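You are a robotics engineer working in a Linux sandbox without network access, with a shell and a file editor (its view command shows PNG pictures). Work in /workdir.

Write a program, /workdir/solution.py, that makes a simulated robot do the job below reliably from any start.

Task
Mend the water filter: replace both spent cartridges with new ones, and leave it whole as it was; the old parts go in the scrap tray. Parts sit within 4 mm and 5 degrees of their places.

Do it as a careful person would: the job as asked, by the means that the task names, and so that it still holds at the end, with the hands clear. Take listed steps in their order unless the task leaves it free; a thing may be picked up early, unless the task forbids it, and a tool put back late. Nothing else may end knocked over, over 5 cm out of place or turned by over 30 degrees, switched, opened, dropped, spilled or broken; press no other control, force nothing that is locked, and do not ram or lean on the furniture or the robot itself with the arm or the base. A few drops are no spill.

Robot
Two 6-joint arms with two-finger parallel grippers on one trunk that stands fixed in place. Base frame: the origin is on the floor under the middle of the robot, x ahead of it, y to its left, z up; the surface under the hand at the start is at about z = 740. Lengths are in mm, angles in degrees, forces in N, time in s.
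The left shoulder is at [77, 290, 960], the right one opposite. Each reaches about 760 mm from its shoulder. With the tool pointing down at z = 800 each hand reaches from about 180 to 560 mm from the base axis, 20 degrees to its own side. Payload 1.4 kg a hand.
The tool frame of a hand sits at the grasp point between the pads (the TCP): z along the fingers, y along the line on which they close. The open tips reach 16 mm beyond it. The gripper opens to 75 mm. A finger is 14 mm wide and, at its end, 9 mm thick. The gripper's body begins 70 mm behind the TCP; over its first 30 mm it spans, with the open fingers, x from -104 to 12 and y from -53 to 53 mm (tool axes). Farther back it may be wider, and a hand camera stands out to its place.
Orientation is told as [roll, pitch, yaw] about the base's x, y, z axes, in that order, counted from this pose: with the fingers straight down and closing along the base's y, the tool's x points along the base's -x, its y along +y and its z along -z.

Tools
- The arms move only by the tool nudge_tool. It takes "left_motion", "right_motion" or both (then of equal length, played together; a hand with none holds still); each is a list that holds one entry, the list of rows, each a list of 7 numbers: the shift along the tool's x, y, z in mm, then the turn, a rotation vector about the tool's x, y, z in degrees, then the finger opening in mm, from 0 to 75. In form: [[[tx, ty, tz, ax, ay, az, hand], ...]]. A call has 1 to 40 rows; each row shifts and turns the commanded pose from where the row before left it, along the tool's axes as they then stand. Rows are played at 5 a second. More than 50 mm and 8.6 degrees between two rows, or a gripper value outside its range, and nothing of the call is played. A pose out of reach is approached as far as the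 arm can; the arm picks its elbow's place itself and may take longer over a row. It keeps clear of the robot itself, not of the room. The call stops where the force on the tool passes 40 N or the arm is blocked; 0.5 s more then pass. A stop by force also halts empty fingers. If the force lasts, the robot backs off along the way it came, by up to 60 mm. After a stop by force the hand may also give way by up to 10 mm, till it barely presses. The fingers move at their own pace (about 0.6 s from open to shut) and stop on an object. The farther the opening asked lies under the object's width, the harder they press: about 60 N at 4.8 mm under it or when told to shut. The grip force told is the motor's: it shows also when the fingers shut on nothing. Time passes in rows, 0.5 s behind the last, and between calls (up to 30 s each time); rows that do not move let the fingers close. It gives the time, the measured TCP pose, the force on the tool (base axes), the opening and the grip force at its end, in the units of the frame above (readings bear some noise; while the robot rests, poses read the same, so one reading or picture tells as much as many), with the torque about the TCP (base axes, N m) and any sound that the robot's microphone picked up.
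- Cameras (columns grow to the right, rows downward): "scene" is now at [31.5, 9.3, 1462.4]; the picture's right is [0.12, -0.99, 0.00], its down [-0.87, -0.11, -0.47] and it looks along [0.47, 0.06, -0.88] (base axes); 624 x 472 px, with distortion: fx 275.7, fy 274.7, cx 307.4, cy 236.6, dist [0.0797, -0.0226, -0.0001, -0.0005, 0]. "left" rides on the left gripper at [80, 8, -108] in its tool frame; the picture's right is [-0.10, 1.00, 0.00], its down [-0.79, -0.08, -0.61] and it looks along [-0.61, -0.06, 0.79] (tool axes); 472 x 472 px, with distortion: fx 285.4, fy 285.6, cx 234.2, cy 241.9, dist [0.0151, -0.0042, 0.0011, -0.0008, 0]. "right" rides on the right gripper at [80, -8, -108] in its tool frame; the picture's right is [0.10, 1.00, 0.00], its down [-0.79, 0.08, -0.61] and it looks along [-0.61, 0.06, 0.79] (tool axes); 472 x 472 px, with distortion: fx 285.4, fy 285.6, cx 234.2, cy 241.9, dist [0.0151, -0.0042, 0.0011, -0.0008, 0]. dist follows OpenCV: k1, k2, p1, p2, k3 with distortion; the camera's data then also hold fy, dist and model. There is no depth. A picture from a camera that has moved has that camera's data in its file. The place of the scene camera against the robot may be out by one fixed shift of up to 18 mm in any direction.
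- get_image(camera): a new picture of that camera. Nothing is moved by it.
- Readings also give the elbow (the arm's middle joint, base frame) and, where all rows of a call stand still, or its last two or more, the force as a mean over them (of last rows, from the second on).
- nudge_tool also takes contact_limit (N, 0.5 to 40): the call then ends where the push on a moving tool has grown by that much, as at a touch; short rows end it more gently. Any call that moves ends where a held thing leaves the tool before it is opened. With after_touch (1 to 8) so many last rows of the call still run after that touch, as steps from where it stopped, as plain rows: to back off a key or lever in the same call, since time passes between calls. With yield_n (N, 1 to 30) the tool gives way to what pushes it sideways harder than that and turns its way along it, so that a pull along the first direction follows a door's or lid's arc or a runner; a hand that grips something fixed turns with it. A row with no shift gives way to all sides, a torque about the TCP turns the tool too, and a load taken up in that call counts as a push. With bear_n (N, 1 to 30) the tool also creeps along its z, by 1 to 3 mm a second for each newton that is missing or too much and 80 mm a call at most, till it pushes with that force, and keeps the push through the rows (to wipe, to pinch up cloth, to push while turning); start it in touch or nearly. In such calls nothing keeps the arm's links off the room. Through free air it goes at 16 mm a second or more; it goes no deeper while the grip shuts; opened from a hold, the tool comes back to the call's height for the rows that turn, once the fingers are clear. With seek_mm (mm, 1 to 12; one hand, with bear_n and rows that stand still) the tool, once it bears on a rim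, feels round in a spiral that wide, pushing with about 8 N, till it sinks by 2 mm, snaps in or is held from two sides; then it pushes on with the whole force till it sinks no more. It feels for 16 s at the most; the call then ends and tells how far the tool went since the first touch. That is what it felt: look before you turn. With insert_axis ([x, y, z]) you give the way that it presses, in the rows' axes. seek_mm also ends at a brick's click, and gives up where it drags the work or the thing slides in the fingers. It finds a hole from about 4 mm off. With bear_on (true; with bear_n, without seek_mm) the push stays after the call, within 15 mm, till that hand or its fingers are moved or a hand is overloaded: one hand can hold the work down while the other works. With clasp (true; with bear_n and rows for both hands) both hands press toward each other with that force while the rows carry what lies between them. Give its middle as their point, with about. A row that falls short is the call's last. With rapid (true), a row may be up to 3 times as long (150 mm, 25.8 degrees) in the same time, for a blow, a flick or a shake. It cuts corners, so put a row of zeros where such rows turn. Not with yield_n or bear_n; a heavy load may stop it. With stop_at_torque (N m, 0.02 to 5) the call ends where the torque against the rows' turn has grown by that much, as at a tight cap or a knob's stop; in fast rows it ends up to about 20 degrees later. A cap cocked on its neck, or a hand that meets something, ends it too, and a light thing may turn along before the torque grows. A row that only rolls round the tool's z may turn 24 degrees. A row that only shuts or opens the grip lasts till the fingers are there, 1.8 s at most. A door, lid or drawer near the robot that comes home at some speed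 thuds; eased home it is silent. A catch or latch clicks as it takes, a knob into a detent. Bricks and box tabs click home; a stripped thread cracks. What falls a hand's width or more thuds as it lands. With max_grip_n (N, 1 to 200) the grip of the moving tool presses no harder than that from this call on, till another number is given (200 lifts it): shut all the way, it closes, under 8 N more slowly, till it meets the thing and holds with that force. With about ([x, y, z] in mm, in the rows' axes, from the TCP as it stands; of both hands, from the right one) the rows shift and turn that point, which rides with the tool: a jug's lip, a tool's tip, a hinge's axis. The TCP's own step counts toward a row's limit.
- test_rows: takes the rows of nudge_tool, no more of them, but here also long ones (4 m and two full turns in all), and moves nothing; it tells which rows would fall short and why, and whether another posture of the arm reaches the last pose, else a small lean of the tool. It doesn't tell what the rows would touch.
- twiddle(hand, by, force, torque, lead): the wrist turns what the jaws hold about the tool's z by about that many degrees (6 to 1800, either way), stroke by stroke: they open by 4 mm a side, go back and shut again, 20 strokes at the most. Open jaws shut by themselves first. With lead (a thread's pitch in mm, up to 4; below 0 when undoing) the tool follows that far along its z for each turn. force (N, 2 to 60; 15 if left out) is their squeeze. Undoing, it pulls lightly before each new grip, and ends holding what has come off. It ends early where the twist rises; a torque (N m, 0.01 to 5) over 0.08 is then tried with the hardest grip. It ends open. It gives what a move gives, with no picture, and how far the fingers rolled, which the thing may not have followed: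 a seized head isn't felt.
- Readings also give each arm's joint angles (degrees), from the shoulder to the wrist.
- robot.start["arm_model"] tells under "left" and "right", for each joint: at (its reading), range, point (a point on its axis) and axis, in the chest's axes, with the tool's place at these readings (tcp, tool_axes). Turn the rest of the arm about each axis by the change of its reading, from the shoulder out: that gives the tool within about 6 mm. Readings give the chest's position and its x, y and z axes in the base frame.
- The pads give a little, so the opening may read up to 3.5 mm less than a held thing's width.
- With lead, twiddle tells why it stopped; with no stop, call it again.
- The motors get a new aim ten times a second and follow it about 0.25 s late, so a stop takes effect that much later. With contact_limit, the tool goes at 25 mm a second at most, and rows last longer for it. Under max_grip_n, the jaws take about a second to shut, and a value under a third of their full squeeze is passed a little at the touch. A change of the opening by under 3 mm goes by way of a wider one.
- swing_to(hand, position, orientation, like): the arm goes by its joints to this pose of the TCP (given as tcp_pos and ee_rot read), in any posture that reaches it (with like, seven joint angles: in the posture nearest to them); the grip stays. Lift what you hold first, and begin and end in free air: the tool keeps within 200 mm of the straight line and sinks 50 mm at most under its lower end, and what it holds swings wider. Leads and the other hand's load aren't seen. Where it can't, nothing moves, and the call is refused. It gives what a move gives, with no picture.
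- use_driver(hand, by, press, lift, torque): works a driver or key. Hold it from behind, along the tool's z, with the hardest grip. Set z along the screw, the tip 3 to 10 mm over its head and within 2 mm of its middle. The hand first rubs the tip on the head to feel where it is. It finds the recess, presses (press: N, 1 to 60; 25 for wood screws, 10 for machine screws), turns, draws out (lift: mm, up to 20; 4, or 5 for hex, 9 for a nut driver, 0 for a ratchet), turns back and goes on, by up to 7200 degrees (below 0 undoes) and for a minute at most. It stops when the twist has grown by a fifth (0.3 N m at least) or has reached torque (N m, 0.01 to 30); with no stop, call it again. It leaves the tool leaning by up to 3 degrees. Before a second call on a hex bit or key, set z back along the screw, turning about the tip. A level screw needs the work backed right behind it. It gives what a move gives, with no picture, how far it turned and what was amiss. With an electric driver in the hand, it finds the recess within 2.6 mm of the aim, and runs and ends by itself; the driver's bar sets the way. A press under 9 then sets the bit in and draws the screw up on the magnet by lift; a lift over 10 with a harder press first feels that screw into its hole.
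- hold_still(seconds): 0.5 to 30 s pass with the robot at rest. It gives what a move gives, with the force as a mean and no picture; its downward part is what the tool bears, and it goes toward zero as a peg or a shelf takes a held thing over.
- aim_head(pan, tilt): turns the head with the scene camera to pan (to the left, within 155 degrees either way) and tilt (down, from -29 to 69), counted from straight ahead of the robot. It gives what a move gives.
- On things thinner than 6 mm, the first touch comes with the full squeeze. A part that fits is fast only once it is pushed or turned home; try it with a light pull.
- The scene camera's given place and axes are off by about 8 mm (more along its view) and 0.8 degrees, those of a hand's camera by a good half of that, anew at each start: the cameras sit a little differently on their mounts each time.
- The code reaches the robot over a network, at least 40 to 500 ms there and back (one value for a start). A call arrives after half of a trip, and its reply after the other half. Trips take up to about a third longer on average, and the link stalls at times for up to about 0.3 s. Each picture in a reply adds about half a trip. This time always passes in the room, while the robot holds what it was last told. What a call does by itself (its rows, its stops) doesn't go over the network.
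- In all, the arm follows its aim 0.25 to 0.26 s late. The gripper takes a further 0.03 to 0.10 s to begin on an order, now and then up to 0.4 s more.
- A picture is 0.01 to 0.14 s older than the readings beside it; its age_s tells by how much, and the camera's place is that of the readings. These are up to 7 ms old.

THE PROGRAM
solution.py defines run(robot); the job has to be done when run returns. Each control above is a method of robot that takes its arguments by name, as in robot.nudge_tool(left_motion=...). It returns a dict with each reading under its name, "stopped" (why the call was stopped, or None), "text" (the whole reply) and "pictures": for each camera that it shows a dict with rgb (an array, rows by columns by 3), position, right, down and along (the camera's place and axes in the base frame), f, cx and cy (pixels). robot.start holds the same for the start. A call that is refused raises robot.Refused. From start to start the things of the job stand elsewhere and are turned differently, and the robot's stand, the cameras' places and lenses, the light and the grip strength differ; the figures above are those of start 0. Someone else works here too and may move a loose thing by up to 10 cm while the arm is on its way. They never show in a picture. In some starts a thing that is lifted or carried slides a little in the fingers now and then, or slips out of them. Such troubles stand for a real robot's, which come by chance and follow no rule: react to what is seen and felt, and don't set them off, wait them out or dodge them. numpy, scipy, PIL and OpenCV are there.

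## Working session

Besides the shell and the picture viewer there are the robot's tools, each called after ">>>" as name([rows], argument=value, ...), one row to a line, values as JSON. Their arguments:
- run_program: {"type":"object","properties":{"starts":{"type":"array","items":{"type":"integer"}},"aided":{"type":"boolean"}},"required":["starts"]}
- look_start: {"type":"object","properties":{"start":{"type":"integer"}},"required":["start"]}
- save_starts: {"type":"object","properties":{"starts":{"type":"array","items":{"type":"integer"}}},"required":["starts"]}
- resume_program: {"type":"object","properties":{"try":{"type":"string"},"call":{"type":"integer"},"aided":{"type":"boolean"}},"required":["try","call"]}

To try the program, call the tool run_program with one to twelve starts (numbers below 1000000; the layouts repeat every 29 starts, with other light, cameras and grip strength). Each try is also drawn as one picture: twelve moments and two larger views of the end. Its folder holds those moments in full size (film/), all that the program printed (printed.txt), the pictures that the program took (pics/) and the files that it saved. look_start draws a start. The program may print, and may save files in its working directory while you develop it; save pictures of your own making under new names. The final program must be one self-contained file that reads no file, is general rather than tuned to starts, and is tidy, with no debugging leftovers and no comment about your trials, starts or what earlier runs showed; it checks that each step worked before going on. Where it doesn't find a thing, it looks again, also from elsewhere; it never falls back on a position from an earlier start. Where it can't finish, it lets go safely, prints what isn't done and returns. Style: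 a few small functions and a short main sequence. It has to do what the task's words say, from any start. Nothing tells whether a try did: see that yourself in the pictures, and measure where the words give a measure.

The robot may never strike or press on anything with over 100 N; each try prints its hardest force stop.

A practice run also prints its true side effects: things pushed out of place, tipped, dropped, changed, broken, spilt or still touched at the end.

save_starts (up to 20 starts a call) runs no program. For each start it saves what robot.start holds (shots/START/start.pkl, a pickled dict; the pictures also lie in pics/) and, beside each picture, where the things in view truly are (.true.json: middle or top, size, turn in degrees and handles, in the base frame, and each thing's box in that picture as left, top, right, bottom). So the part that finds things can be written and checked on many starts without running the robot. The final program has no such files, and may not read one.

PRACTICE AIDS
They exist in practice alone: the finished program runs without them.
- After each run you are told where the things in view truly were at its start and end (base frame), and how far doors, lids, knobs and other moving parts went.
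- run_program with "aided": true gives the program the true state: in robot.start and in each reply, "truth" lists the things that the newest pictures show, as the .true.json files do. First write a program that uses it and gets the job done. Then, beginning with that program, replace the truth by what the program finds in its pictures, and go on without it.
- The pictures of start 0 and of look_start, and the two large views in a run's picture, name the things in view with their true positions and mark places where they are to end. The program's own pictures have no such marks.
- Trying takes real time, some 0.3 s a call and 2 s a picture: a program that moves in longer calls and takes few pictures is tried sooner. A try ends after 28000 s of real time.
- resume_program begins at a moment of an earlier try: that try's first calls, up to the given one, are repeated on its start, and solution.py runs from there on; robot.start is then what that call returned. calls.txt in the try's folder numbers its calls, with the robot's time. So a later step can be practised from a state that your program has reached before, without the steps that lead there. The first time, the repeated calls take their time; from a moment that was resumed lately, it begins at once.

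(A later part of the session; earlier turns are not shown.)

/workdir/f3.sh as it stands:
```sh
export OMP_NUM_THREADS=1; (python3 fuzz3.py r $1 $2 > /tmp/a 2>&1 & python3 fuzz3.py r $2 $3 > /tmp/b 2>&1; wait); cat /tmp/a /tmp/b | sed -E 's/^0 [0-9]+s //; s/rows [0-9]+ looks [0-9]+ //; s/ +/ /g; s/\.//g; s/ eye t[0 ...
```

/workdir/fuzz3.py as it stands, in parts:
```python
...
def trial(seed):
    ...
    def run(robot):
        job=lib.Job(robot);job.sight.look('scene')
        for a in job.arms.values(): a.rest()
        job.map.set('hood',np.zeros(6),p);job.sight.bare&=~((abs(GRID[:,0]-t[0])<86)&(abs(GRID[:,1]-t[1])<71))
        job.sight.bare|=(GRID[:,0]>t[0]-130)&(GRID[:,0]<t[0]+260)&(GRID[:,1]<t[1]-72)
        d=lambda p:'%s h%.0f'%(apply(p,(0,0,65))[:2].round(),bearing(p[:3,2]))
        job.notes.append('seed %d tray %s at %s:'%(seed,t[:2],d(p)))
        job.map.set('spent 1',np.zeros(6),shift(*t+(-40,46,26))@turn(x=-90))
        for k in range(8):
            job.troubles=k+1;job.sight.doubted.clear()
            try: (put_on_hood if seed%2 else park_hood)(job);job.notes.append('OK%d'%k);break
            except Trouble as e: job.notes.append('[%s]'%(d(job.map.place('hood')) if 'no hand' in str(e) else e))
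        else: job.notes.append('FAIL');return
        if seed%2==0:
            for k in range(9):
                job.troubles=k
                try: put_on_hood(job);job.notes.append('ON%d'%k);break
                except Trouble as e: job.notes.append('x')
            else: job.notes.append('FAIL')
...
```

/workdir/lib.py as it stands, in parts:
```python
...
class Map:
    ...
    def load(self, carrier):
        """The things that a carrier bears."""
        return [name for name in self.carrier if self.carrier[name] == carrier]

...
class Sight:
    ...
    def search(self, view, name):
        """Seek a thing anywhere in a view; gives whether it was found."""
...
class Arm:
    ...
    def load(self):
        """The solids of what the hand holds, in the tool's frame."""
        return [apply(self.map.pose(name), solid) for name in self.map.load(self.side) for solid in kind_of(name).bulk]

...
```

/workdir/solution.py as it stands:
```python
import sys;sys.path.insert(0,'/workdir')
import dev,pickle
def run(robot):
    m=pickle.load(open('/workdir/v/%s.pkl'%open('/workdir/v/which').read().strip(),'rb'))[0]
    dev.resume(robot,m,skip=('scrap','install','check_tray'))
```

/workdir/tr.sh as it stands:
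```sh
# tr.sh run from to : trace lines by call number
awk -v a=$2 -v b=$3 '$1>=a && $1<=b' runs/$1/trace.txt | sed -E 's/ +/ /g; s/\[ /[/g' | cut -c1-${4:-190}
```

```bash
cd /workdir; grep -E "shove|grasp|release|mount" runs/049_start209/trace.txt | cut -c1-120; cp -r src old/src_049; sh f3.sh 0 20 40
```

```text
  5  606    shove_hood [ 658.1 -544.   769.6] h-21 l89
 13  633    =shove_hood [ 561.9 -380.5  770.7] h-21 l90
 19  640    shove_hood [ 566.5 -388.3  769.6] h-22 l90
 27  663    =shove_hood [ 503.4 -501.4  768.6] h-22 l90
 33  670    shove_hood [ 511.7 -489.3  770.1] h-21 l90
 41  696    =shove_hood [ 441.3 -389.2  770.1] h-96 l90
 49  708    grasp right hood (435,-448,778 t14 h94) grip (-0,-7,137 t75 h90)
 78  762   release hood at [ 559.7 -561.9  740.5] lean 0
 81  766    grasp right hood (558,-559,881 t39 h-30) grip (-0,-4,140 t40 h90)
127  846   release hood at [470.3 -19.9 767.4] lean 0
131  850   mount hood [array([1.6, 1.9, 0.8])]
0:sPOK1PON0 1:PPOK0 2:ssPOK2PON0 3:ssPPOK2 4:POK0PON0 5:PPOK0 6:sPOK1PON0 7:PPOK0 8:sPOK1PON0 9:sPPOK1 10:POK0PON0 11:sPPOK1 12:sPOK1PON0 13:sPsPOK2 14:sPOK1PON0 15:sPPOK1 16:sPOK1PON0 17:PPOK0 18:POK0PON0 19:sPPOK1 20:sPOK1PON0 21:sPPOK1 22:POK0PON0 23:sPPOK1 24:sPOK1PON0 25:PPOK0 26:POK0xxxxxxxxxFAIL 27:PPOK0 28:sPOK1PON0 29:sPPOK1 30:POK0PON0 31:PPOK0 32:sPOK1PON0 33:PPOK0 34:POK0PON0 35:sPPOK1 36:sPOK1PON0 37:PPOK0 38:POK0PON0 39:PPOK0 
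```

```bash
cd /workdir; sed "s/job.notes.append('x')/job.notes.append(str(e)[:30])/" fuzz3.py > /tmp/f3x.py; cp /tmp/f3x.py f3x.py; python3 f3x.py 26 | cut -c1-900; rm f3x.py; cat sim.sh
```

```text
0 13s rows 1611 looks 119 seed 26 tray [ 485. -240.] at [ 459. -459.] h174: ho:rw59 t40 h-6 ->(435,-603) t50 h30 l0| OK0 no hand can take hood not found: hood not found: hood not found: hood not found: hood not found: hood not found: hood not found: hood not found: hood FAIL
export OMP_NUM_THREADS=1; python3 sim.py 8 22 23 26 9 13 0 1 2 3 4 5 6 7 10 > /tmp/a 2>&1 & python3 sim.py 11 12 14 15 16 17 18 19 20 21 24 25 27 28 > /tmp/b 2>&1; wait; cat /tmp/a /tmp/b | sed -E 's/ eye t[0-9]+ h-?[0-9]+/ E/g; s/ h-?[0-9]+//g; s/ l[0-9]+\|/|/g; s/\([-0-9,]+\)//g; s/rows //; s/looks [0-9]+ //; s/ -> t/>/g; s/ t/ /g' | cut -c1-250
```

```bash
cd /workdir; cp dev_solution.py solution.py; cat solution.py
```

```text
import sys;sys.path.insert(0,'/workdir')
import dev
def run(robot): dev.main(robot)
```

>>> run_program(starts=[218,219,220,221,222,223,224,225,226,227,228,229], aided=true)

```text
start 218: the program ran to its end; ended at 544 s after 240 calls; force stops 0; side effects: none; picture: runs/050_start218/film.png
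truly, at the start (base frame, mm): water filter middle [385.0, -124.0, 828.0], turned -87.0 degrees; filter hood middle [388.0, -103.0, 839.0], turned -87.0 degrees; fresh cartridge middle [512.0, -58.0, 794.0], turned -3.0 degrees; fresh cartridge middle [366.0, 54.0, 794.0], turned 32.0 degrees; spent cartridge middle [386.0, -66.0, 825.0], turned -87.0 degrees; spent cartridge middle [390.0, -139.0, 825.0], turned -87.0 degrees; filter scrap top [435.0, -340.0, 744.0], turned -90.0 degrees; scrap tray middle [435.0, -340.0, 755.0], turned -90.0 degrees; cartridge holder middle [470.0, 100.0, 751.0], turned -90.0 degrees; filter leaflet middle [666.0, -100.0, 873.0], turned -90.0 degrees
truly, at the end (base frame, mm): water filter middle [385.0, -124.0, 828.0], turned -87.0 degrees; filter hood middle [387.0, -102.0, 839.0], turned -87.0 degrees; fresh cartridge middle [390.0, -140.0, 825.0], turned -13.0 degrees; fresh cartridge middle [385.0, -66.0, 825.0], turned 20.0 degrees; spent cartridge middle [494.0, -330.0, 766.0], turned 179.0 degrees; spent cartridge middle [381.0, -328.0, 766.0], turned 179.0 degrees; filter scrap top [435.0, -340.0, 744.0], turned -90.0 degrees; scrap tray middle [435.0, -340.0, 755.0], turned -90.0 degrees

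calls 241 t 543.4 cpu 72

start 219: the program ran to its end; ended at 561 s after 262 calls; force stops 0; side effects: none; picture: runs/050_start219/film.png
truly, at the start (base frame, mm): water filter middle [414.0, -6.0, 828.0], turned -89.0 degrees; filter hood middle [418.0, 16.0, 839.0], turned -89.0 degrees; fresh cartridge middle [584.0, 217.0, 794.0], turned 177.0 degrees; fresh cartridge middle [364.0, 166.0, 794.0], turned 162.0 degrees; spent cartridge middle [417.0, 53.0, 825.0], turned -89.0 degrees; spent cartridge middle [419.0, -21.0, 825.0], turned -89.0 degrees; filter scrap top [435.0, -240.0, 744.0], turned -90.0 degrees; scrap tray middle [435.0, -240.0, 755.0], turned -90.0 degrees; cartridge holder middle [470.0, 200.0, 751.0], turned -90.0 degrees; filter leaflet middle [651.0, -75.0, 873.0], turned -93.0 degrees
truly, at the end (base frame, mm): water filter middle [414.0, -6.0, 828.0], turned -89.0 degrees; filter hood middle [416.0, 17.0, 839.0], turned -89.0 degrees; fresh cartridge middle [416.0, 54.0, 825.0], turned 131.0 degrees; fresh cartridge middle [418.0, -21.0, 825.0], turned 164.0 degrees; spent cartridge middle [493.0, -239.0, 766.0], turned -178.0 degrees; spent cartridge middle [390.0, -236.0, 766.0], turned -3.0 degrees; filter scrap top [435.0, -240.0, 744.0], turned -90.0 degrees; scrap tray middle [435.0, -240.0, 755.0], turned -90.0 degrees; cartridge holder middle [470.0, 200.0, 751.0], turned -90.0 degrees
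truly, parts that move: door lever turns from 0 (shut) to 40 (open) degrees: -0 at the start, -0 to -0 on the way, -0 at the end

calls 263 t 560.9 cpu 73

start 220: the program ran to its end; ended at 509 s after 232 calls; force stops 0; side effects: none; picture: runs/050_start220/film.png
truly, at the start (base frame, mm): water filter middle [482.0, -112.0, 828.0], turned -63.0 degrees; filter hood middle [476.0, -90.0, 839.0], turned -63.0 degrees; fresh cartridge middle [427.0, 63.0, 794.0], turned 111.0 degrees; fresh cartridge middle [442.0, 138.0, 794.0], turned 174.0 degrees; spent cartridge middle [460.0, -57.0, 825.0], turned -63.0 degrees; spent cartridge middle [493.0, -123.0, 825.0], turned -63.0 degrees; filter scrap top [485.0, -340.0, 744.0], turned -90.0 degrees; scrap tray middle [485.0, -340.0, 755.0], turned -90.0 degrees; cartridge holder middle [520.0, 100.0, 751.0], turned -90.0 degrees; filter leaflet middle [714.0, -98.0, 873.0], turned -91.0 degrees
truly, at the end (base frame, mm): water filter middle [481.0, -112.0, 828.0], turned -63.0 degrees; filter hood middle [476.0, -89.0, 839.0], turned -63.0 degrees; fresh cartridge middle [493.0, -124.0, 825.0], turned 17.0 degrees; fresh cartridge middle [459.0, -57.0, 825.0], turned 171.0 degrees; spent cartridge middle [533.0, -353.0, 766.0], turned 0.0 degrees; spent cartridge middle [446.0, -337.0, 766.0], turned -178.0 degrees; filter scrap top [484.0, -340.0, 744.0], turned -90.0 degrees; scrap tray middle [484.0, -340.0, 755.0], turned -90.0 degrees

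calls 233 t 509.3 cpu 75

start 221: the program ran to its end; ended at 500 s after 263 calls; force stops 0; side effects: none; picture: runs/050_start221/film.png
truly, at the start (base frame, mm): water filter middle [380.0, -48.0, 828.0], turned -91.0 degrees; filter hood middle [385.0, -27.0, 839.0], turned -91.0 degrees; fresh cartridge middle [399.0, 174.0, 762.0], turned -123.0 degrees; fresh cartridge middle [280.0, -12.0, 794.0], turned 9.0 degrees; spent cartridge middle [386.0, 10.0, 825.0], turned -91.0 degrees; spent cartridge middle [385.0, -64.0, 825.0], turned -91.0 degrees; filter scrap top [335.0, -240.0, 744.0], turned -90.0 degrees; scrap tray middle [335.0, -240.0, 755.0], turned -90.0 degrees; filter leaflet middle [567.0, -64.0, 873.0], turned -91.0 degrees; cartridge holder middle [308.0, 179.0, 751.0], turned -98.0 degrees
truly, at the end (base frame, mm): water filter middle [380.0, -48.0, 828.0], turned -91.0 degrees; filter hood middle [385.0, -27.0, 839.0], turned -92.0 degrees; fresh cartridge middle [386.0, 10.0, 825.0], turned -151.0 degrees; fresh cartridge middle [384.0, -63.0, 825.0], turned 9.0 degrees; spent cartridge middle [290.0, -228.0, 766.0], turned 180.0 degrees; spent cartridge middle [387.0, -240.0, 766.0], turned 177.0 degrees; filter scrap top [342.0, -239.0, 744.0], turned -89.0 degrees; scrap tray middle [342.0, -239.0, 755.0], turned -89.0 degrees; cartridge holder middle [308.0, 179.0, 751.0], turned -98.0 degrees
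truly, parts that move: door lever turns from 0 (shut) to 40 (open) degrees: -0 at the start, -0 to -0 on the way, -0 at the end

calls 264 t 500.2 cpu 84

start 222: the program ran to its end; ended at 531 s after 265 calls; force stops 0; side effects: none; picture: runs/050_start222/film.png
truly, at the start (base frame, mm): water filter middle [436.0, -8.0, 828.0], turned -111.0 degrees; filter hood middle [448.0, 10.0, 839.0], turned -111.0 degrees; fresh cartridge middle [405.0, 241.0, 794.0], turned -30.0 degrees; fresh cartridge middle [365.0, 164.0, 794.0], turned -57.0 degrees; spent cartridge middle [461.0, 45.0, 825.0], turned -111.0 degrees; spent cartridge middle [435.0, -24.0, 825.0], turned -111.0 degrees; filter scrap top [435.0, -240.0, 744.0], turned -90.0 degrees; scrap tray middle [435.0, -240.0, 755.0], turned -90.0 degrees; cartridge holder middle [470.0, 200.0, 751.0], turned -90.0 degrees; filter leaflet middle [664.0, -15.0, 873.0], turned -90.0 degrees
truly, at the end (base frame, mm): water filter middle [436.0, -8.0, 828.0], turned -111.0 degrees; filter hood middle [449.0, 11.0, 839.0], turned -111.0 degrees; fresh cartridge middle [435.0, -24.0, 825.0], turned -96.0 degrees; fresh cartridge middle [461.0, 46.0, 825.0], turned -94.0 degrees; spent cartridge middle [383.0, -227.0, 766.0], turned -179.0 degrees; spent cartridge middle [477.0, -227.0, 766.0], turned 180.0 degrees; filter scrap top [435.0, -240.0, 744.0], turned -90.0 degrees; scrap tray middle [435.0, -240.0, 755.0], turned -90.0 degrees; cartridge holder middle [470.0, 200.0, 751.0], turned -90.0 degrees

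calls 266 t 531.4 cpu 78

start 223: the program ran to its end; ended at 516 s after 267 calls; force stops 0; side effects: none; picture: runs/050_start223/film.png
truly, at the start (base frame, mm): water filter middle [349.0, -59.0, 828.0], turned -96.0 degrees; filter hood middle [356.0, -38.0, 839.0], turned -96.0 degrees; fresh cartridge middle [409.0, 163.0, 762.0], turned 131.0 degrees; fresh cartridge middle [232.0, 15.0, 794.0], turned -4.0 degrees; spent cartridge middle [360.0, -2.0, 825.0], turned -96.0 degrees; spent cartridge middle [352.0, -75.0, 825.0], turned -96.0 degrees; filter scrap top [335.0, -290.0, 744.0], turned -90.0 degrees; scrap tray middle [335.0, -290.0, 755.0], turned -90.0 degrees; cartridge holder middle [334.0, 153.0, 751.0], turned -92.0 degrees; filter leaflet middle [551.0, -56.0, 873.0], turned -84.0 degrees
truly, at the end (base frame, mm): water filter middle [349.0, -59.0, 828.0], turned -96.0 degrees; filter hood middle [355.0, -38.0, 839.0], turned -96.0 degrees; fresh cartridge middle [359.0, -3.0, 825.0], turned 40.0 degrees; fresh cartridge middle [351.0, -76.0, 825.0], turned 51.0 degrees; spent cartridge middle [281.0, -295.0, 766.0], turned -180.0 degrees; spent cartridge middle [384.0, -277.0, 766.0], turned 1.0 degrees; filter scrap top [335.0, -289.0, 744.0], turned -90.0 degrees; scrap tray middle [335.0, -289.0, 755.0], turned -90.0 degrees; cartridge holder middle [333.0, 153.0, 751.0], turned -92.0 degrees; door lever middle [692.0, 461.0, 1021.0], turned to -0.0 degrees (shut 0.0, open 40.0)
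truly, parts that move: door lever turns from 0 (shut) to 40 (open) degrees: -0 at the start, -0 to -0 on the way, -0 at the end

calls 268 t 515.5 cpu 80

start 224: the program ran to its end; ended at 591 s after 291 calls; force stops 0; side effects: none; picture: runs/050_start224/film.png
truly, at the start (base frame, mm): water filter middle [440.0, -13.0, 828.0], turned -58.0 degrees; filter hood middle [433.0, 8.0, 839.0], turned -58.0 degrees; fresh cartridge middle [596.0, 237.0, 762.0], turned -86.0 degrees; fresh cartridge middle [406.0, 192.0, 794.0], turned 40.0 degrees; spent cartridge middle [413.0, 40.0, 825.0], turned -58.0 degrees; spent cartridge middle [452.0, -23.0, 825.0], turned -58.0 degrees; filter scrap top [435.0, -240.0, 744.0], turned -90.0 degrees; cartridge holder middle [495.0, 204.0, 751.0], turned -87.0 degrees; scrap tray middle [435.0, -240.0, 755.0], turned -90.0 degrees
truly, at the end (base frame, mm): water filter middle [440.0, -13.0, 828.0], turned -58.0 degrees; filter hood middle [432.0, 8.0, 839.0], turned -59.0 degrees; fresh cartridge middle [413.0, 39.0, 825.0], turned -122.0 degrees; fresh cartridge middle [452.0, -24.0, 825.0], turned 37.0 degrees; spent cartridge middle [482.0, -242.0, 766.0], turned 179.0 degrees; spent cartridge middle [392.0, -225.0, 766.0], turned -178.0 degrees; filter scrap top [435.0, -238.0, 744.0], turned -91.0 degrees; scrap tray middle [435.0, -238.0, 755.0], turned -91.0 degrees; cartridge holder middle [495.0, 204.0, 751.0], turned -87.0 degrees
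truly, parts that move: door lever turns from 0 (shut) to 40 (open) degrees: -0 at the start, -0 to -0 on the way, -0 at the end
28 the right arm was stopped; 153 filter is not where it was;
calls 292 t 590.6 cpu 84

start 225: the program ran to its end; ended at 723 s after 350 calls; force stops 0; side effects: filter spent on the floor; filter spent was dropped, not set down; picture: runs/050_start225/film.png
truly, at the start (base frame, mm): water filter middle [505.0, 62.0, 828.0], turned -88.0 degrees; filter hood middle [509.0, 84.0, 839.0], turned -88.0 degrees; fresh cartridge middle [605.0, 329.0, 782.0], turned 56.0 degrees; fresh cartridge middle [437.0, 240.0, 794.0], turned 48.0 degrees; spent cartridge middle [507.0, 121.0, 825.0], turned -88.0 degrees; spent cartridge middle [510.0, 47.0, 825.0], turned -88.0 degrees; filter scrap top [485.0, -140.0, 744.0], turned -90.0 degrees; cartridge holder middle [520.0, 300.0, 751.0], turned -90.0 degrees; scrap tray middle [485.0, -140.0, 755.0], turned -90.0 degrees; filter leaflet middle [719.0, 130.0, 873.0], turned -91.0 degrees
truly, at the end (base frame, mm): water filter middle [505.0, 62.0, 828.0], turned -88.0 degrees; filter hood middle [530.0, -518.0, 809.0], turned -120.0 degrees; fresh cartridge middle [605.0, 329.0, 782.0], turned 56.0 degrees; fresh cartridge middle [437.0, 240.0, 794.0], turned 48.0 degrees; spent cartridge middle [508.0, 122.0, 825.0], turned -88.0 degrees; spent cartridge middle [404.0, 109.0, 22.0], turned 94.0 degrees; filter scrap top [485.0, -140.0, 744.0], turned -90.0 degrees; cartridge holder middle [520.0, 300.0, 751.0], turned -90.0 degrees
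Gave up: not found: spent 1. Not done: scrap the first spent cartridge, scrap the second spent cartridge, fit the first new cartridge, fit the second new cartridge, put the hood back, check the tray.
71 the right arm was stopped; 107 not found: spent 1; 141 not found: spent 1; 175 not found: spent 1; 209 not found: spent 1; 243 not found: spent 1; 277 not found: spent 1; 311 not found: spent 1; 345 not found: spent 1;
calls 351 t 723.0 cpu 124

start 226: the program ran to its end; ended at 616 s after 336 calls; force stops 0; side effects: none; picture: runs/050_start226/film.png
truly, at the start (base frame, mm): water filter middle [435.0, 64.0, 828.0], turned -91.0 degrees; filter hood middle [440.0, 86.0, 839.0], turned -91.0 degrees; fresh cartridge middle [551.0, 65.0, 794.0], turned -19.0 degrees; fresh cartridge middle [603.0, 234.0, 783.0], turned -70.0 degrees; spent cartridge middle [441.0, 123.0, 825.0], turned -91.0 degrees; spent cartridge middle [440.0, 49.0, 825.0], turned -91.0 degrees; filter scrap top [485.0, -140.0, 744.0], turned -90.0 degrees; cartridge holder middle [520.0, 300.0, 751.0], turned -90.0 degrees; scrap tray middle [485.0, -140.0, 755.0], turned -90.0 degrees; filter leaflet middle [715.0, 85.0, 873.0], turned -90.0 degrees
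truly, at the end (base frame, mm): water filter middle [435.0, 64.0, 828.0], turned -91.0 degrees; filter hood middle [439.0, 85.0, 839.0], turned -92.0 degrees; fresh cartridge middle [439.0, 48.0, 825.0], turned -51.0 degrees; fresh cartridge middle [441.0, 122.0, 825.0], turned -84.0 degrees; spent cartridge middle [538.0, -127.0, 766.0], turned 180.0 degrees; spent cartridge middle [431.0, -127.0, 766.0], turned 180.0 degrees; filter scrap top [485.0, -139.0, 744.0], turned -90.0 degrees; cartridge holder middle [520.0, 300.0, 751.0], turned -90.0 degrees
222 fresh 1 does not sit right; 231 fresh 1 is not where it was;
calls 337 t 616.2 cpu 90

start 227: the program ran to its end; ended at 578 s after 258 calls; force stops 0; side effects: none; picture: runs/050_start227/film.png
truly, at the start (base frame, mm): water filter middle [396.0, -24.0, 828.0], turned -81.0 degrees; filter hood middle [397.0, -2.0, 839.0], turned -81.0 degrees; fresh cartridge middle [512.0, 190.0, 794.0], turned 24.0 degrees; fresh cartridge middle [400.0, 155.0, 794.0], turned 110.0 degrees; spent cartridge middle [391.0, 34.0, 825.0], turned -81.0 degrees; spent cartridge middle [403.0, -39.0, 825.0], turned -81.0 degrees; filter scrap top [435.0, -240.0, 744.0], turned -90.0 degrees; cartridge holder middle [470.0, 200.0, 751.0], turned -90.0 degrees; scrap tray middle [435.0, -240.0, 755.0], turned -90.0 degrees; filter leaflet middle [663.0, -34.0, 873.0], turned -88.0 degrees
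truly, at the end (base frame, mm): water filter middle [396.0, -24.0, 828.0], turned -81.0 degrees; filter hood middle [397.0, -2.0, 839.0], turned -82.0 degrees; fresh cartridge middle [391.0, 34.0, 825.0], turned -12.0 degrees; fresh cartridge middle [403.0, -39.0, 825.0], turned 88.0 degrees; spent cartridge middle [483.0, -245.0, 766.0], turned 179.0 degrees; spent cartridge middle [380.0, -227.0, 766.0], turned 179.0 degrees; filter scrap top [435.0, -239.0, 744.0], turned -90.0 degrees; scrap tray middle [435.0, -239.0, 755.0], turned -90.0 degrees; cartridge holder middle [470.0, 200.0, 751.0], turned -90.0 degrees
27 the right arm was stopped;
calls 259 t 577.7 cpu 71

start 228: the program ran to its end; ended at 550 s after 253 calls; force stops 0; side effects: none; picture: runs/050_start228/film.png
truly, at the start (base frame, mm): water filter middle [347.0, 6.0, 828.0], turned -92.0 degrees; filter hood middle [353.0, 28.0, 839.0], turned -92.0 degrees; fresh cartridge middle [314.0, 287.0, 794.0], turned -128.0 degrees; fresh cartridge middle [451.0, -54.0, 794.0], turned -50.0 degrees; spent cartridge middle [354.0, 65.0, 825.0], turned -92.0 degrees; spent cartridge middle [351.0, -9.0, 825.0], turned -92.0 degrees; filter scrap top [385.0, -190.0, 744.0], turned -90.0 degrees; cartridge holder middle [420.0, 250.0, 751.0], turned -90.0 degrees; scrap tray middle [385.0, -190.0, 755.0], turned -90.0 degrees; filter leaflet middle [613.0, 72.0, 873.0], turned -93.0 degrees
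truly, at the end (base frame, mm): water filter middle [347.0, 6.0, 828.0], turned -92.0 degrees; filter hood middle [353.0, 27.0, 839.0], turned -92.0 degrees; fresh cartridge middle [352.0, -11.0, 825.0], turned 81.0 degrees; fresh cartridge middle [354.0, 64.0, 825.0], turned -22.0 degrees; spent cartridge middle [349.0, -190.0, 766.0], turned -178.0 degrees; spent cartridge middle [425.0, -177.0, 766.0], turned 178.0 degrees; filter scrap top [385.0, -189.0, 744.0], turned -90.0 degrees; cartridge holder middle [420.0, 250.0, 751.0], turned -90.0 degrees; scrap tray middle [385.0, -189.0, 755.0], turned -90.0 degrees

calls 254 t 550.0 cpu 73

start 229: the program ran to its end; ended at 533 s after 262 calls; force stops 0; side effects: none; picture: runs/050_start229/film.png
truly, at the start (base frame, mm): water filter middle [400.0, 67.0, 828.0], turned -77.0 degrees; filter hood middle [400.0, 89.0, 839.0], turned -77.0 degrees; fresh cartridge middle [364.0, 349.0, 794.0], turned -55.0 degrees; fresh cartridge middle [587.0, 353.0, 794.0], turned 111.0 degrees; spent cartridge middle [392.0, 125.0, 825.0], turned -77.0 degrees; spent cartridge middle [409.0, 53.0, 825.0], turned -77.0 degrees; filter scrap top [385.0, -140.0, 744.0], turned -90.0 degrees; cartridge holder middle [420.0, 300.0, 751.0], turned -90.0 degrees; scrap tray middle [385.0, -140.0, 755.0], turned -90.0 degrees; filter leaflet middle [606.0, 97.0, 873.0], turned -90.0 degrees
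truly, at the end (base frame, mm): water filter middle [400.0, 67.0, 828.0], turned -77.0 degrees; filter hood middle [402.0, 89.0, 839.0], turned -77.0 degrees; fresh cartridge middle [408.0, 52.0, 825.0], turned -72.0 degrees; fresh cartridge middle [391.0, 125.0, 825.0], turned 93.0 degrees; spent cartridge middle [326.0, -130.0, 766.0], turned 179.0 degrees; spent cartridge middle [430.0, -127.0, 766.0], turned 179.0 degrees; filter scrap top [385.0, -140.0, 744.0], turned -90.0 degrees; cartridge holder middle [420.0, 300.0, 751.0], turned -90.0 degrees; scrap tray middle [385.0, -140.0, 755.0], turned -90.0 degrees
truly, parts that move: door lever turns from 0 (shut) to 40 (open) degrees: -0 at the start, -0 to -0 on the way, -0 at the end

calls 263 t 532.6 cpu 72
```

```bash
cd /workdir; python3 fin.py 050; sh tr.sh 050_start225 55 80 170; sh tr.sh 050_start226 205 240 170; cat path.py
```

```text
050_start218 1.0/0 1.0/1 hood 1.4/0/0 filter 0/0
050_start219 1.4/2 1.0/1 hood 2.2/0/0 filter 0/0
050_start220 1.4/0 0.0/0 hood 1.4/0/0 filter 1/0
050_start221 0.0/1 1.4/1 hood 0.0/-1/0 filter 0/0
050_start222 0.0/0 1.0/0 hood 1.4/0/0 filter 0/0
050_start223 1.4/2 1.4/1 hood 1.0/0/0 filter 0/0
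050_start224 1.0/0 1.0/0 hood 1.0/-1/0 filter 0/0
050_start225 233.9/49 141.5/0 hood 603.1/-32/0 filter 0/0
050_start226 1.4/0 1.0/0 hood 1.4/-1/0 filter 0/0
050_start227 0.0/1 0.0/0 hood 0.0/-1/0 filter 0/0
050_start228 2.2/2 1.0/1 hood 1.0/0/0 filter 0/0
050_start229 1.4/1 1.0/1 hood 2.0/0/0 filter 0/0
 55 113 =jaws 62 F[0 1 0] w62.0
 56 120 =travel (427,62,881 t70 h-13) r miss [-1.8 -2.2 -3.9] [0. 0.9 -1.2] F[1 -2 0] w62.0
 57 121 =move (427,62,881 t70 h-13) r miss [-2.7 -1.4 -3.3] [0. 0.7 -1.2] F[0 0 -1] w62.0
 57 121 =settle r miss [-2.7 -1.4 -3.3] [0. 0.7 -1.2] F[0 0 -1] w62.0
 58 121 =look right fir(-1,1,-0|0) let ERR 
 59 124 =move (466,54,866 t70 h-13) r miss [-0.9 -1.7 -2. ] [0.3 0.5 -0.3] F[-1 0 2] w62.0
 60 125 =settle r miss [0.8 -0.3 -0.4] [0. 0.1 0.2] F[0 0 0] w62.0
 61 125 =look right fir let ERR 
 62 128 =move (498,46,853 t70 h-12) r miss [-0.6 -2.3 0.1] [0.5 0.2 -0.4] F[-1 1 1] w62.3
 68 137 =settle r miss [-0.5 -0.6 -0.3] [0.1 0. 0. ] F[-2 -4 1] w62.1
 69 138 =jaws 0 F[-2 -2 0] w42.6
 70 140 =move (498,45,878 t70 h-12) r miss [0.7 0.5 -22.2] [-0.6 1.3 0.1] F[4 1 -8] w42.6
 71 144 !! stopped in row 10 (right hand): the held thing left the tool; the commanded pose is now the measured one pop 
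 71 144 TROUBLE the right arm was stopped
 71 144 recover 
 72 145 !! None thud, thud 
 76 149 =jaws 0 F[0 0 -1] w0.0
 77 150 =jaws 62 F[1 0 0] w61.7
 77 150 scrap spent 1
 78 157 =travel (250,-420,1040 t10 h-30) r miss [1.3 1.2 4.1] [-0.2 -1.3 0.1] F[0 2 0] w61.7
 79 162 =travel (438,87,1027 t25 h-29) l miss [-3.3 -2.4 -4.5] [0.7 0.6 -0. ] F[0 0 0] w74.9
 80 162 =look left fir(2,-0,0|0) hod try let DOUBT {'spent 1'} ERR 
205 396 =look right fir fr1[in hand [-1.5 1.4 -53. ] l0] ERR 
206 399 =move (430,127,838 t65 h-77) l miss [0.8 -1.1 2.2] [0. -0.3 0.5] F[0 0 -2] w42.5
212 408 =settle l miss [0.3 -0.4 -0.6] [-0. 0.1 0.2] F[-2 0 -3] w42.5
213 410 =move (430,127,824 t65 h-77) l miss [0. 0.9 2.1] [-0.2 -0. 0.1] F[-3 0 0] w42.5
214 411 =push 5 z824.0 F[-3 -1 2] w42.5
215 413 =push 9 z818.9 F[-2 -2 6] w42.5
216 414 =push 13 z815.4 F[-2 -4 10] w42.5
217 416 !! None snap 
217 416 =push 17 z810.4 F[3 -3 14] w42.5
218 418 =push 0 z815.3 F[0 -1 2] w42.5
218 418 release fresh 1 at [429. 126.5 868.3] lean 1
219 419 =jaws 56 F[0 1 1] w56.2
220 421 =move (417,190,847 t64 h-77) l miss [5.3 1.6 4.1] [-0.8 -0.1 0.9] F[1 -1 -1] w56.2
221 421 =look left let(1,-3,0|0) fr1(-1,6,-5|7) ERR leaflet(-1,-4,2|-0) fresh1(-3,16,-7|7)
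222 421 =look right fir DOUBT {'fresh 1'} ERR 
222 421 mount fresh 1 [array([9.7, 5.7, 7.8])]
222 421 TROUBLE fresh 1 does not sit right
222 421 recover 
226 427 install 
226 427 pick fresh 1
227 434 =travel (250,-420,1040 t10 h-30) r miss [-2. 2.4 -0.2] [-0.5 -0.6 -0.7] F[-2 3 -3] w56.4
227 434 grasp left fresh 1 (426,137,836 t30 h-22) grip (-2,0,-28 t35 h0)
228 436 =jaws 62 F[2 0 0] w62.3
229 439 =travel (389,152,905 t30 h-22) l miss [0.2 -0.5 5.9] [0.1 -0.8 0.3] F[-2 0 1] w62.3
230 441 =move (389,152,905 t30 h-22) l miss [0. -0.8 -1.6] [0.2 0.2 0.3] F[1 0 0] w62.3
230 441 =settle l miss [0. -0.8 -1.6] [0.2 0.2 0.3] F[1 0 0] w62.3
231 441 =look left fir hod try let DOUBT {'fresh 1'} ERR hood(-6,-7,0|1) tray(-3,-4,-0|-1) leaflet(-1,-4,2|-0)
231 441 TROUBLE fresh 1 is not where it was
231 441 recover 
235 446 install 
236 449 =travel (363,162,1020 t25 h-24) l miss [-1. -1.5 5.5] [0. -1.5 0.3] F[-4 2 -2] w62.3
237 449 =look left fir hod try let hor fr1(12,-17,-8|9) ERR hood(-6,-7,0|1) tray(-3,-3,-0|-1) leaflet(-1,-4,2|-0) fresh1(11,-7,-15|-1)
237 449 pick fresh 1
237 449 grasp left fresh 1 (440,117,827 t35 h-90) grip (-2,0,-28 t35 h0)
238 453 =jaws 62 F[-4 2 -2] w62.3
239 456 =travel (440,164,893 t35 h-90) l miss [3.2 0.5 -0.8] [-0.6 0.5 -0.5] F[1 -1 0] w62.3
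240 458 =move (440,164,893 t35 h-90) l miss [0.5 0.2 0.5] [-0.2 0.2 -0. ] F[-1 0 -1] w62.3
240 458 =settle l miss [0.5 0.2 0.5] [-0.2 0.2 -0. ] F[-1 0 -1] w62.3
"""commanded path of a call: path.py run call"""
from off import *
L=pickle.load(open(f'runs/{sys.argv[1]}/log.pkl','rb'))
for c in map(int,sys.argv[2:]):
    n,kw,r=L[c];s=list(kw)[0].split('_')[0];p=next(x[2] for x in L[c-1::-1] if s+'_tcp_pos' in x[2]);T=read_tool(p,s);o=[]
    for row in kw[s+'_motion'][0]: T=T@from_six(np.array(row[:6]));o.append('(%.0f,%.0f,%.0f)'%tuple(T[:3,3]))
    print(c,' '.join(o),'| end',r[s+'_tcp_pos'],r['stopped'])
```

View /workdir/runs/050_start225/film.png

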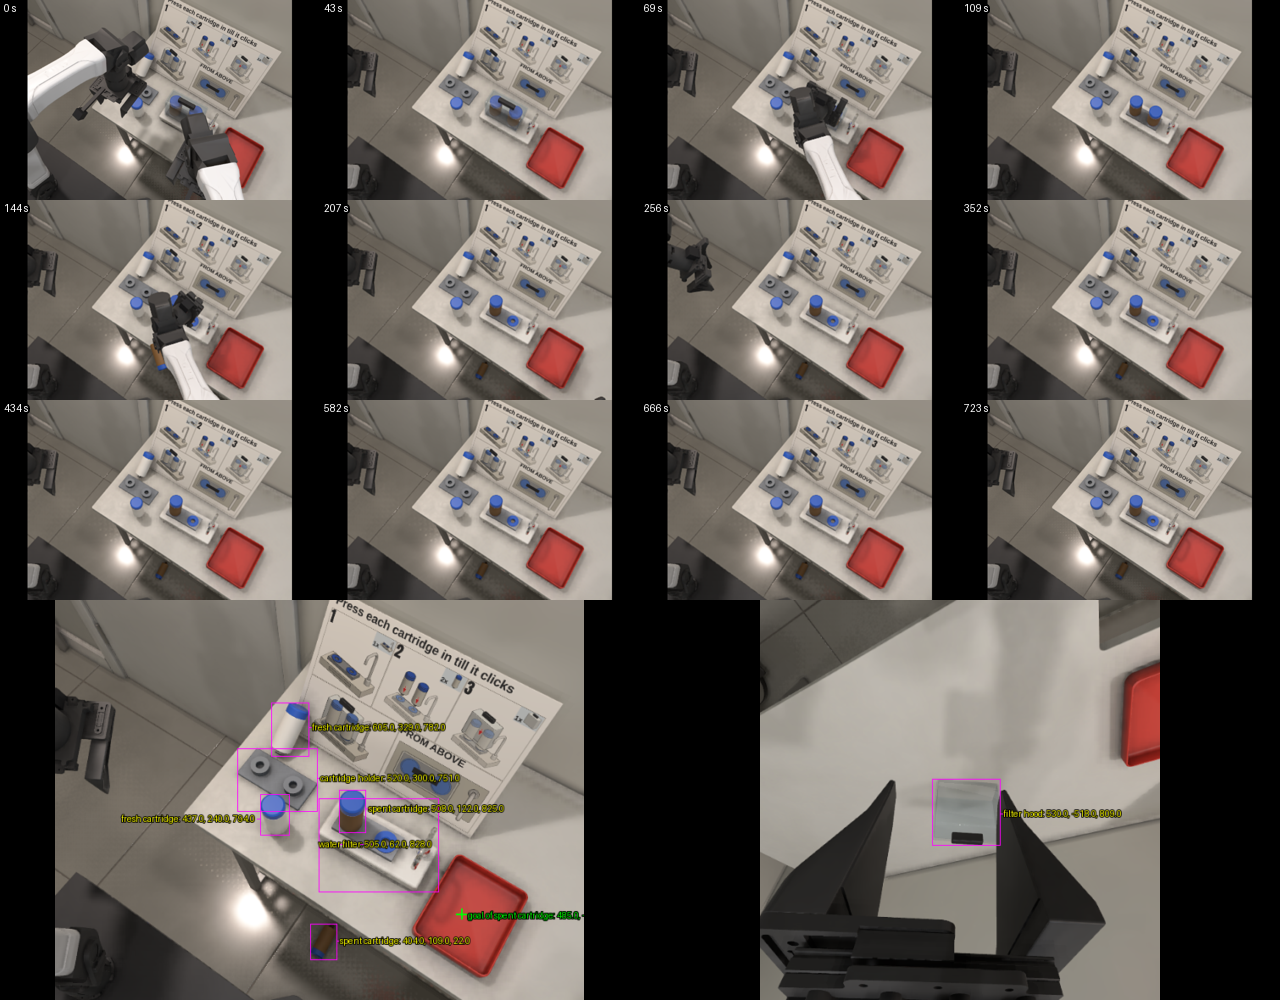

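```bash
cd /workdir; python3 path.py 050_start225 70 71; python3 - <<'E'
import pickle
L=pickle.load(open('runs/050_start225/log.pkl','rb'))
for k in (69,70,71,72): r=L[k][2];print(r['time_s'],r['right_tcp_pos'],r['right_ee_rot'],r['right_width'],r['right_finger_force'],r['right_wrist_force'],r['right_joint angles'],r.get('heard'))
E
ls runs/050_start225/film; cat pull.py; python3 sim.py 22 | cut -c1-500
```

```text
70 (508,58,891) (508,58,898) (508,58,904) (507,57,910) (507,57,910) (507,57,910) (505,55,893) | end [503.8, 54.1, 863.7] None
71 (507,56,867) (505,59,874) (505,58,882) (505,58,889) (505,58,897) (505,57,904) (505,57,912) (505,57,912) (505,57,912) (505,54,894) | end [505.9, 59.3, 928.7] stopped in row 10 (right hand): the held thing left the tool; the commanded pose is now the measured one
138.2 [503.0, 53.5, 860.8] [14.9, -69.9, -27.5] 42.6 56.7 [-1.9, -1.5, 0.3] [51.3, 47.2, 0.0, 89.3, -8.7, 147.1, 38.4] None
140.2 [503.8, 54.1, 863.7] [14.7, -68.6, -26.7] 42.6 57.1 [4.0, 1.0, -8.2] [51.0, 46.6, 0.0, 88.6, -6.4, 145.7, 39.3] None
143.5 [505.9, 59.3, 928.7] [22.6, -70.0, -34.3] 0.0 43.7 [-0.5, 0.2, -0.3] [51.4, 40.6, 0.0, 85.5, -0.9, 146.7, 38.4] pop
144.6 [505.9, 59.3, 928.7] [22.6, -70.0, -34.3] 0.0 43.6 [-0.1, -0.8, -0.1] [51.4, 40.6, 0.0, 85.5, -0.9, 146.7, 38.4] thud, thud
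00_0s.png
01_43s.png
02_69s.png
03_109s.png
04_144s.png
05_207s.png
06_256s.png
07_352s.png
08_434s.png
09_582s.png
10_666s.png
11_723s.png
"""pulls of spent cartridges: grip and what the filter did"""
import pickle,glob,re,sys,numpy as np,collections
R=collections.defaultdict(list)
for f in sorted(sum([glob.glob('runs/%s*/trace.txt'%a) for a in sys.argv[1:]],[])):
    T=open(f).read().split('\n');L=None
    for i,l in enumerate(T):
        m=re.search(r'grasp (\w+) spent \d \((\S+) t(\d+) h(-?\d+).* grip \((-?\d+),(-?\d+),(-?\d+) t(\d+)',l)
        if m and int(m[2].split(',')[2])>825:
            j=next((j for j in range(i,min(i+25,len(T))) if '=jaws 0 ' in T[j]),None)
            if j is None: continue
            L=L or pickle.load(open(f.replace('trace.txt','log.pkl'),'rb'));c=int(T[j].split()[0])
            def fl(k): 
                t=[t for t in L[k][2].get('truth') or [] if t['name']=='water filter'];return t[0] if t else None
            a,b=fl(c),fl(c+2)
            if not(a and b): continue
            d=np.linalg.norm(np.subtract(a['centre'],b['centre']))
            first=[x for x in T[j:j+5] if '=move' in x][0];z=float(re.search(r'miss \[\s*\S+\s+\S+\s+(\S+?)\s*\]',first)[1])
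            R[(int(m[7])<-20,int(m[8]))].append((d,z,f[5:-10],m[2],m[4]))
for k in sorted(R):
    v=R[k];print(k,len(v),'moved',[(x[2],round(x[0]),x[3],x[4]) for x in v if x[0]>1.5],'stuck',sum(x[1]<-12 for x in v))
22 14s rows 1083 looks 65 ho:rw59 t60 h2 ->(594,-400) t60 h0 l0| sp:rSH t70 h-13 eye t40 h-49 ->(488,-178) t20 h-0 l50| sp:rSH t55 h32 eye t40 h-44 ->(488,-102) t5 h-0 l50| fr:l t35 h-15 eye t40 h38 ->(509,48) t35 h-58 l0| fr:lLOW t17 h6 eye t40 h43 ->(505,125) t65 h-58 l0| ho:rw59 t60 h0 eye t40 h-26 ->(503,84) t60 h2 l0|
```

```bash
cd /workdir; python3 - <<'E'
import glob,re,os
# every slip-out in traced runs: what was held, the phase, the grip
for f in sorted(glob.glob('runs/*/trace.txt')):
    if int(f[5:8])<20 or int(f[5:8]) in range(44,50): continue
    T=open(f).read().split('\n');g=None
    for k,l in enumerate(T):
        if ' grasp ' in l: g=k
        if 'left the tool' in l and g is not None:
            j=[x for x in T[g:k] if 'jaws 0' in x]
            n=int(l.split()[0])-int(j[-1].split()[0]) if j else -1
            m=re.search(r'grasp (\w+) (hood|\w+ \d) \(.*? t(\d+).*grip \([-\d]+,[-\d]+,([-\d]+)',T[g])
            print(f[5:-10].replace('_start',':'),m.group(2)[:2],'t'+m.group(3),'z'+m.group(4),'call+%d'%n,'row',re.search(r'row (\d+)',l) and re.search(r'row (\d+)',l).group(1),l.split('one ')[-1].strip()[:10],end=' | ')
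E
```

```text
020:45 ho t40 z140 call+4 row 26 thud | 020:48 ho t40 z140 call+8 row 1  | 020:49 ho t30 z141 call+2 row 9  | 021:55 ho t40 z140 call+2 row 9  | 021:55 sp t45 z-15 call+2 row 10 pop | 024:74 ho t40 z140 call+1 row 7  | 025:55 ho t40 z140 call+1 row 7  | 025:89 fr t34 z-15 call+2 row 8  | 026:104 fr t35 z-15 call+2 row 7  | 032:125 ho t40 z140 call+12 row 4 thud | 032:128 ho t50 z139 call+2 row 7  | 033:133 ho t30 z141 call+4 row 27  | 033:135 ho t40 z140 call+4 row 24 thud | 033:135 sp t15 z-15 call+4 row 8  | 033:138 fr t17 z-50 call+2 row 8  | 034:133 ho t30 z141 call+1 row 7  | 038:146 sp t25 z-15 call+4 row 9 thud | 039:171 ho t40 z140 call+2 row 12  | 039:172 ho t30 z141 call+9 row 7  | 039:172 ho t30 z141 call+2 row 7  | 039:175 fr t34 z-54 call+2 row 8  | 039:176 fr t19 z-53 call+2 row 7  | 039:176 ho t30 z141 call+1 row 7  | 040:192 fr t22 z-53 call+1 row 7  | 041:135 ho t40 z140 call+2 row 7  | 041:135 ho t39 z140 call+2 row 8  | 041:135 ho t49 z139 call+1 row 7  | 041:135 ho t50 z139 call+2 row 7  | 041:135 ho t50 z139 call+7 row 6  | 041:146 sp t35 z-15 call+4 row 9  | 042:196 ho t60 z138 call+1 row 7  | 043:206 fr t35 z-54 call+4 row 9  | 043:209 ho t40 z140 call+4 row 9  | 043:209 ho t40 z140 call+4 row 13 thud | 050:224 ho t30 z141 call+2 row 10  | 050:225 sp t70 z-16 call+2 row 10 pop | 050:227 ho t30 z141 call+2 row 15  | 
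```

```bash
cd /workdir; sh tr.sh 050_start226 241 290 150 | grep -v -E "settle|=jaws|=move"; python3 - <<'E'
import cv2,numpy as np
a=[cv2.imread('/workdir/runs/050_start226/ov/%03d.jpg'%k) for k in (221,222,231)]
cv2.imwrite('/workdir/v/t.png',np.hstack(a))
E
```

```text
241 458 =look left hod try let fr1(-9,5,11|0) DOUBT {'filter'} ERR hood(-6,-6,1|1) tray(-3,-3,-0|-1) leaflet(-1,-4,2|-0) fresh1(2,-2,-5|-0)
245 464 =look left hod let fr1(-1,1,1|0) DOUBT {'filter'} ERR hood(-6,-6,1|1) leaflet(-1,-4,2|-0)
249 472 !! None pop 
251 474 =look left fir try let fr1(-1,1,1|1)[in hand [-1.2 0.3 -29.9] l1] ERR tray(-4,-4,-0|-1) leaflet(-2,-4,2|-0)
252 478 =travel (430,124,894 t35 h-33) l miss [0.8 -0.4 4.2] [-0.2 -0.2 0.2] F[0 1 0] w42.4
253 482 =travel (374,-23,974 t40 h69) r miss [-1.3 1.7 -2.2] [0.1 0.3 0.1] F[-1 0 -1] w56.4
255 484 =look left fir try let fr1[in hand [-1.1 0.4 -30.1] l0] ERR tray(-3,-4,-0|-1) leaflet(-2,-4,2|-0)
256 484 =look right fir let fr1[in hand [-1.5 0.5 -30.1] l1] ERR 
261 491 =look left fir hod try let fr1[in hand [-1.6 0.6 -29.8] l0] ERR hood(-7,-6,1|1) tray(-3,-3,-0|-1) leaflet(-1,-3,2|-0)
262 491 =look right fir let fr1[in hand [-1.7 0.6 -29.9] l0] ERR 
265 496 =look left fir hod let fr1[in hand [-1.7 0.6 -29.8] l0] ERR hood(-6,-6,1|1)
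266 496 =look right fir let fr1[in hand [-1.6 0.6 -30.1] l0] ERR 
276 513 =push 5 z845.6 F[-4 2 2] w42.6
277 514 =push 9 z842.9 F[-1 0 4] w42.6
278 516 =push 13 z839.9 F[1 -1 11] w42.6
279 517 !! None snap 
279 517 =push 17 z834.8 F[2 -2 13] w42.6
280 519 =push 0 z838.8 F[2 -1 1] w42.6
280 519 release fresh 1 at [429.9 122.9 868.9] lean 0
283 522 =look left fir hod try let fr1 ERR hood(-6,-8,0|1) tray(-3,-4,-0|-1) leaflet(-1,-4,2|-0)
284 522 =look right fir let fr1 ERR 
284 522 mount fresh 1 [array([0.4, 0. , 0.4])]
284 522 put_on_hood 
284 522 pick hood
285 528 =travel (250,420,1040 t10 h30) l miss [0.2 -2.7 3.3] [-0.2 -1.4 0.2] F[-1 0 0] w56.4
285 528 grasp right hood (517,-483,879 t50 h-29) grip (-0,-5,139 t50 h90)
287 534 =travel (464,-453,931 t50 h-29) r miss [1.6 -1.9 7.5] [0.3 -0.2 -0.1] F[1 -1 1] w74.5
289 536 =look right hod ERR hood(-6,-7,0|1)
```

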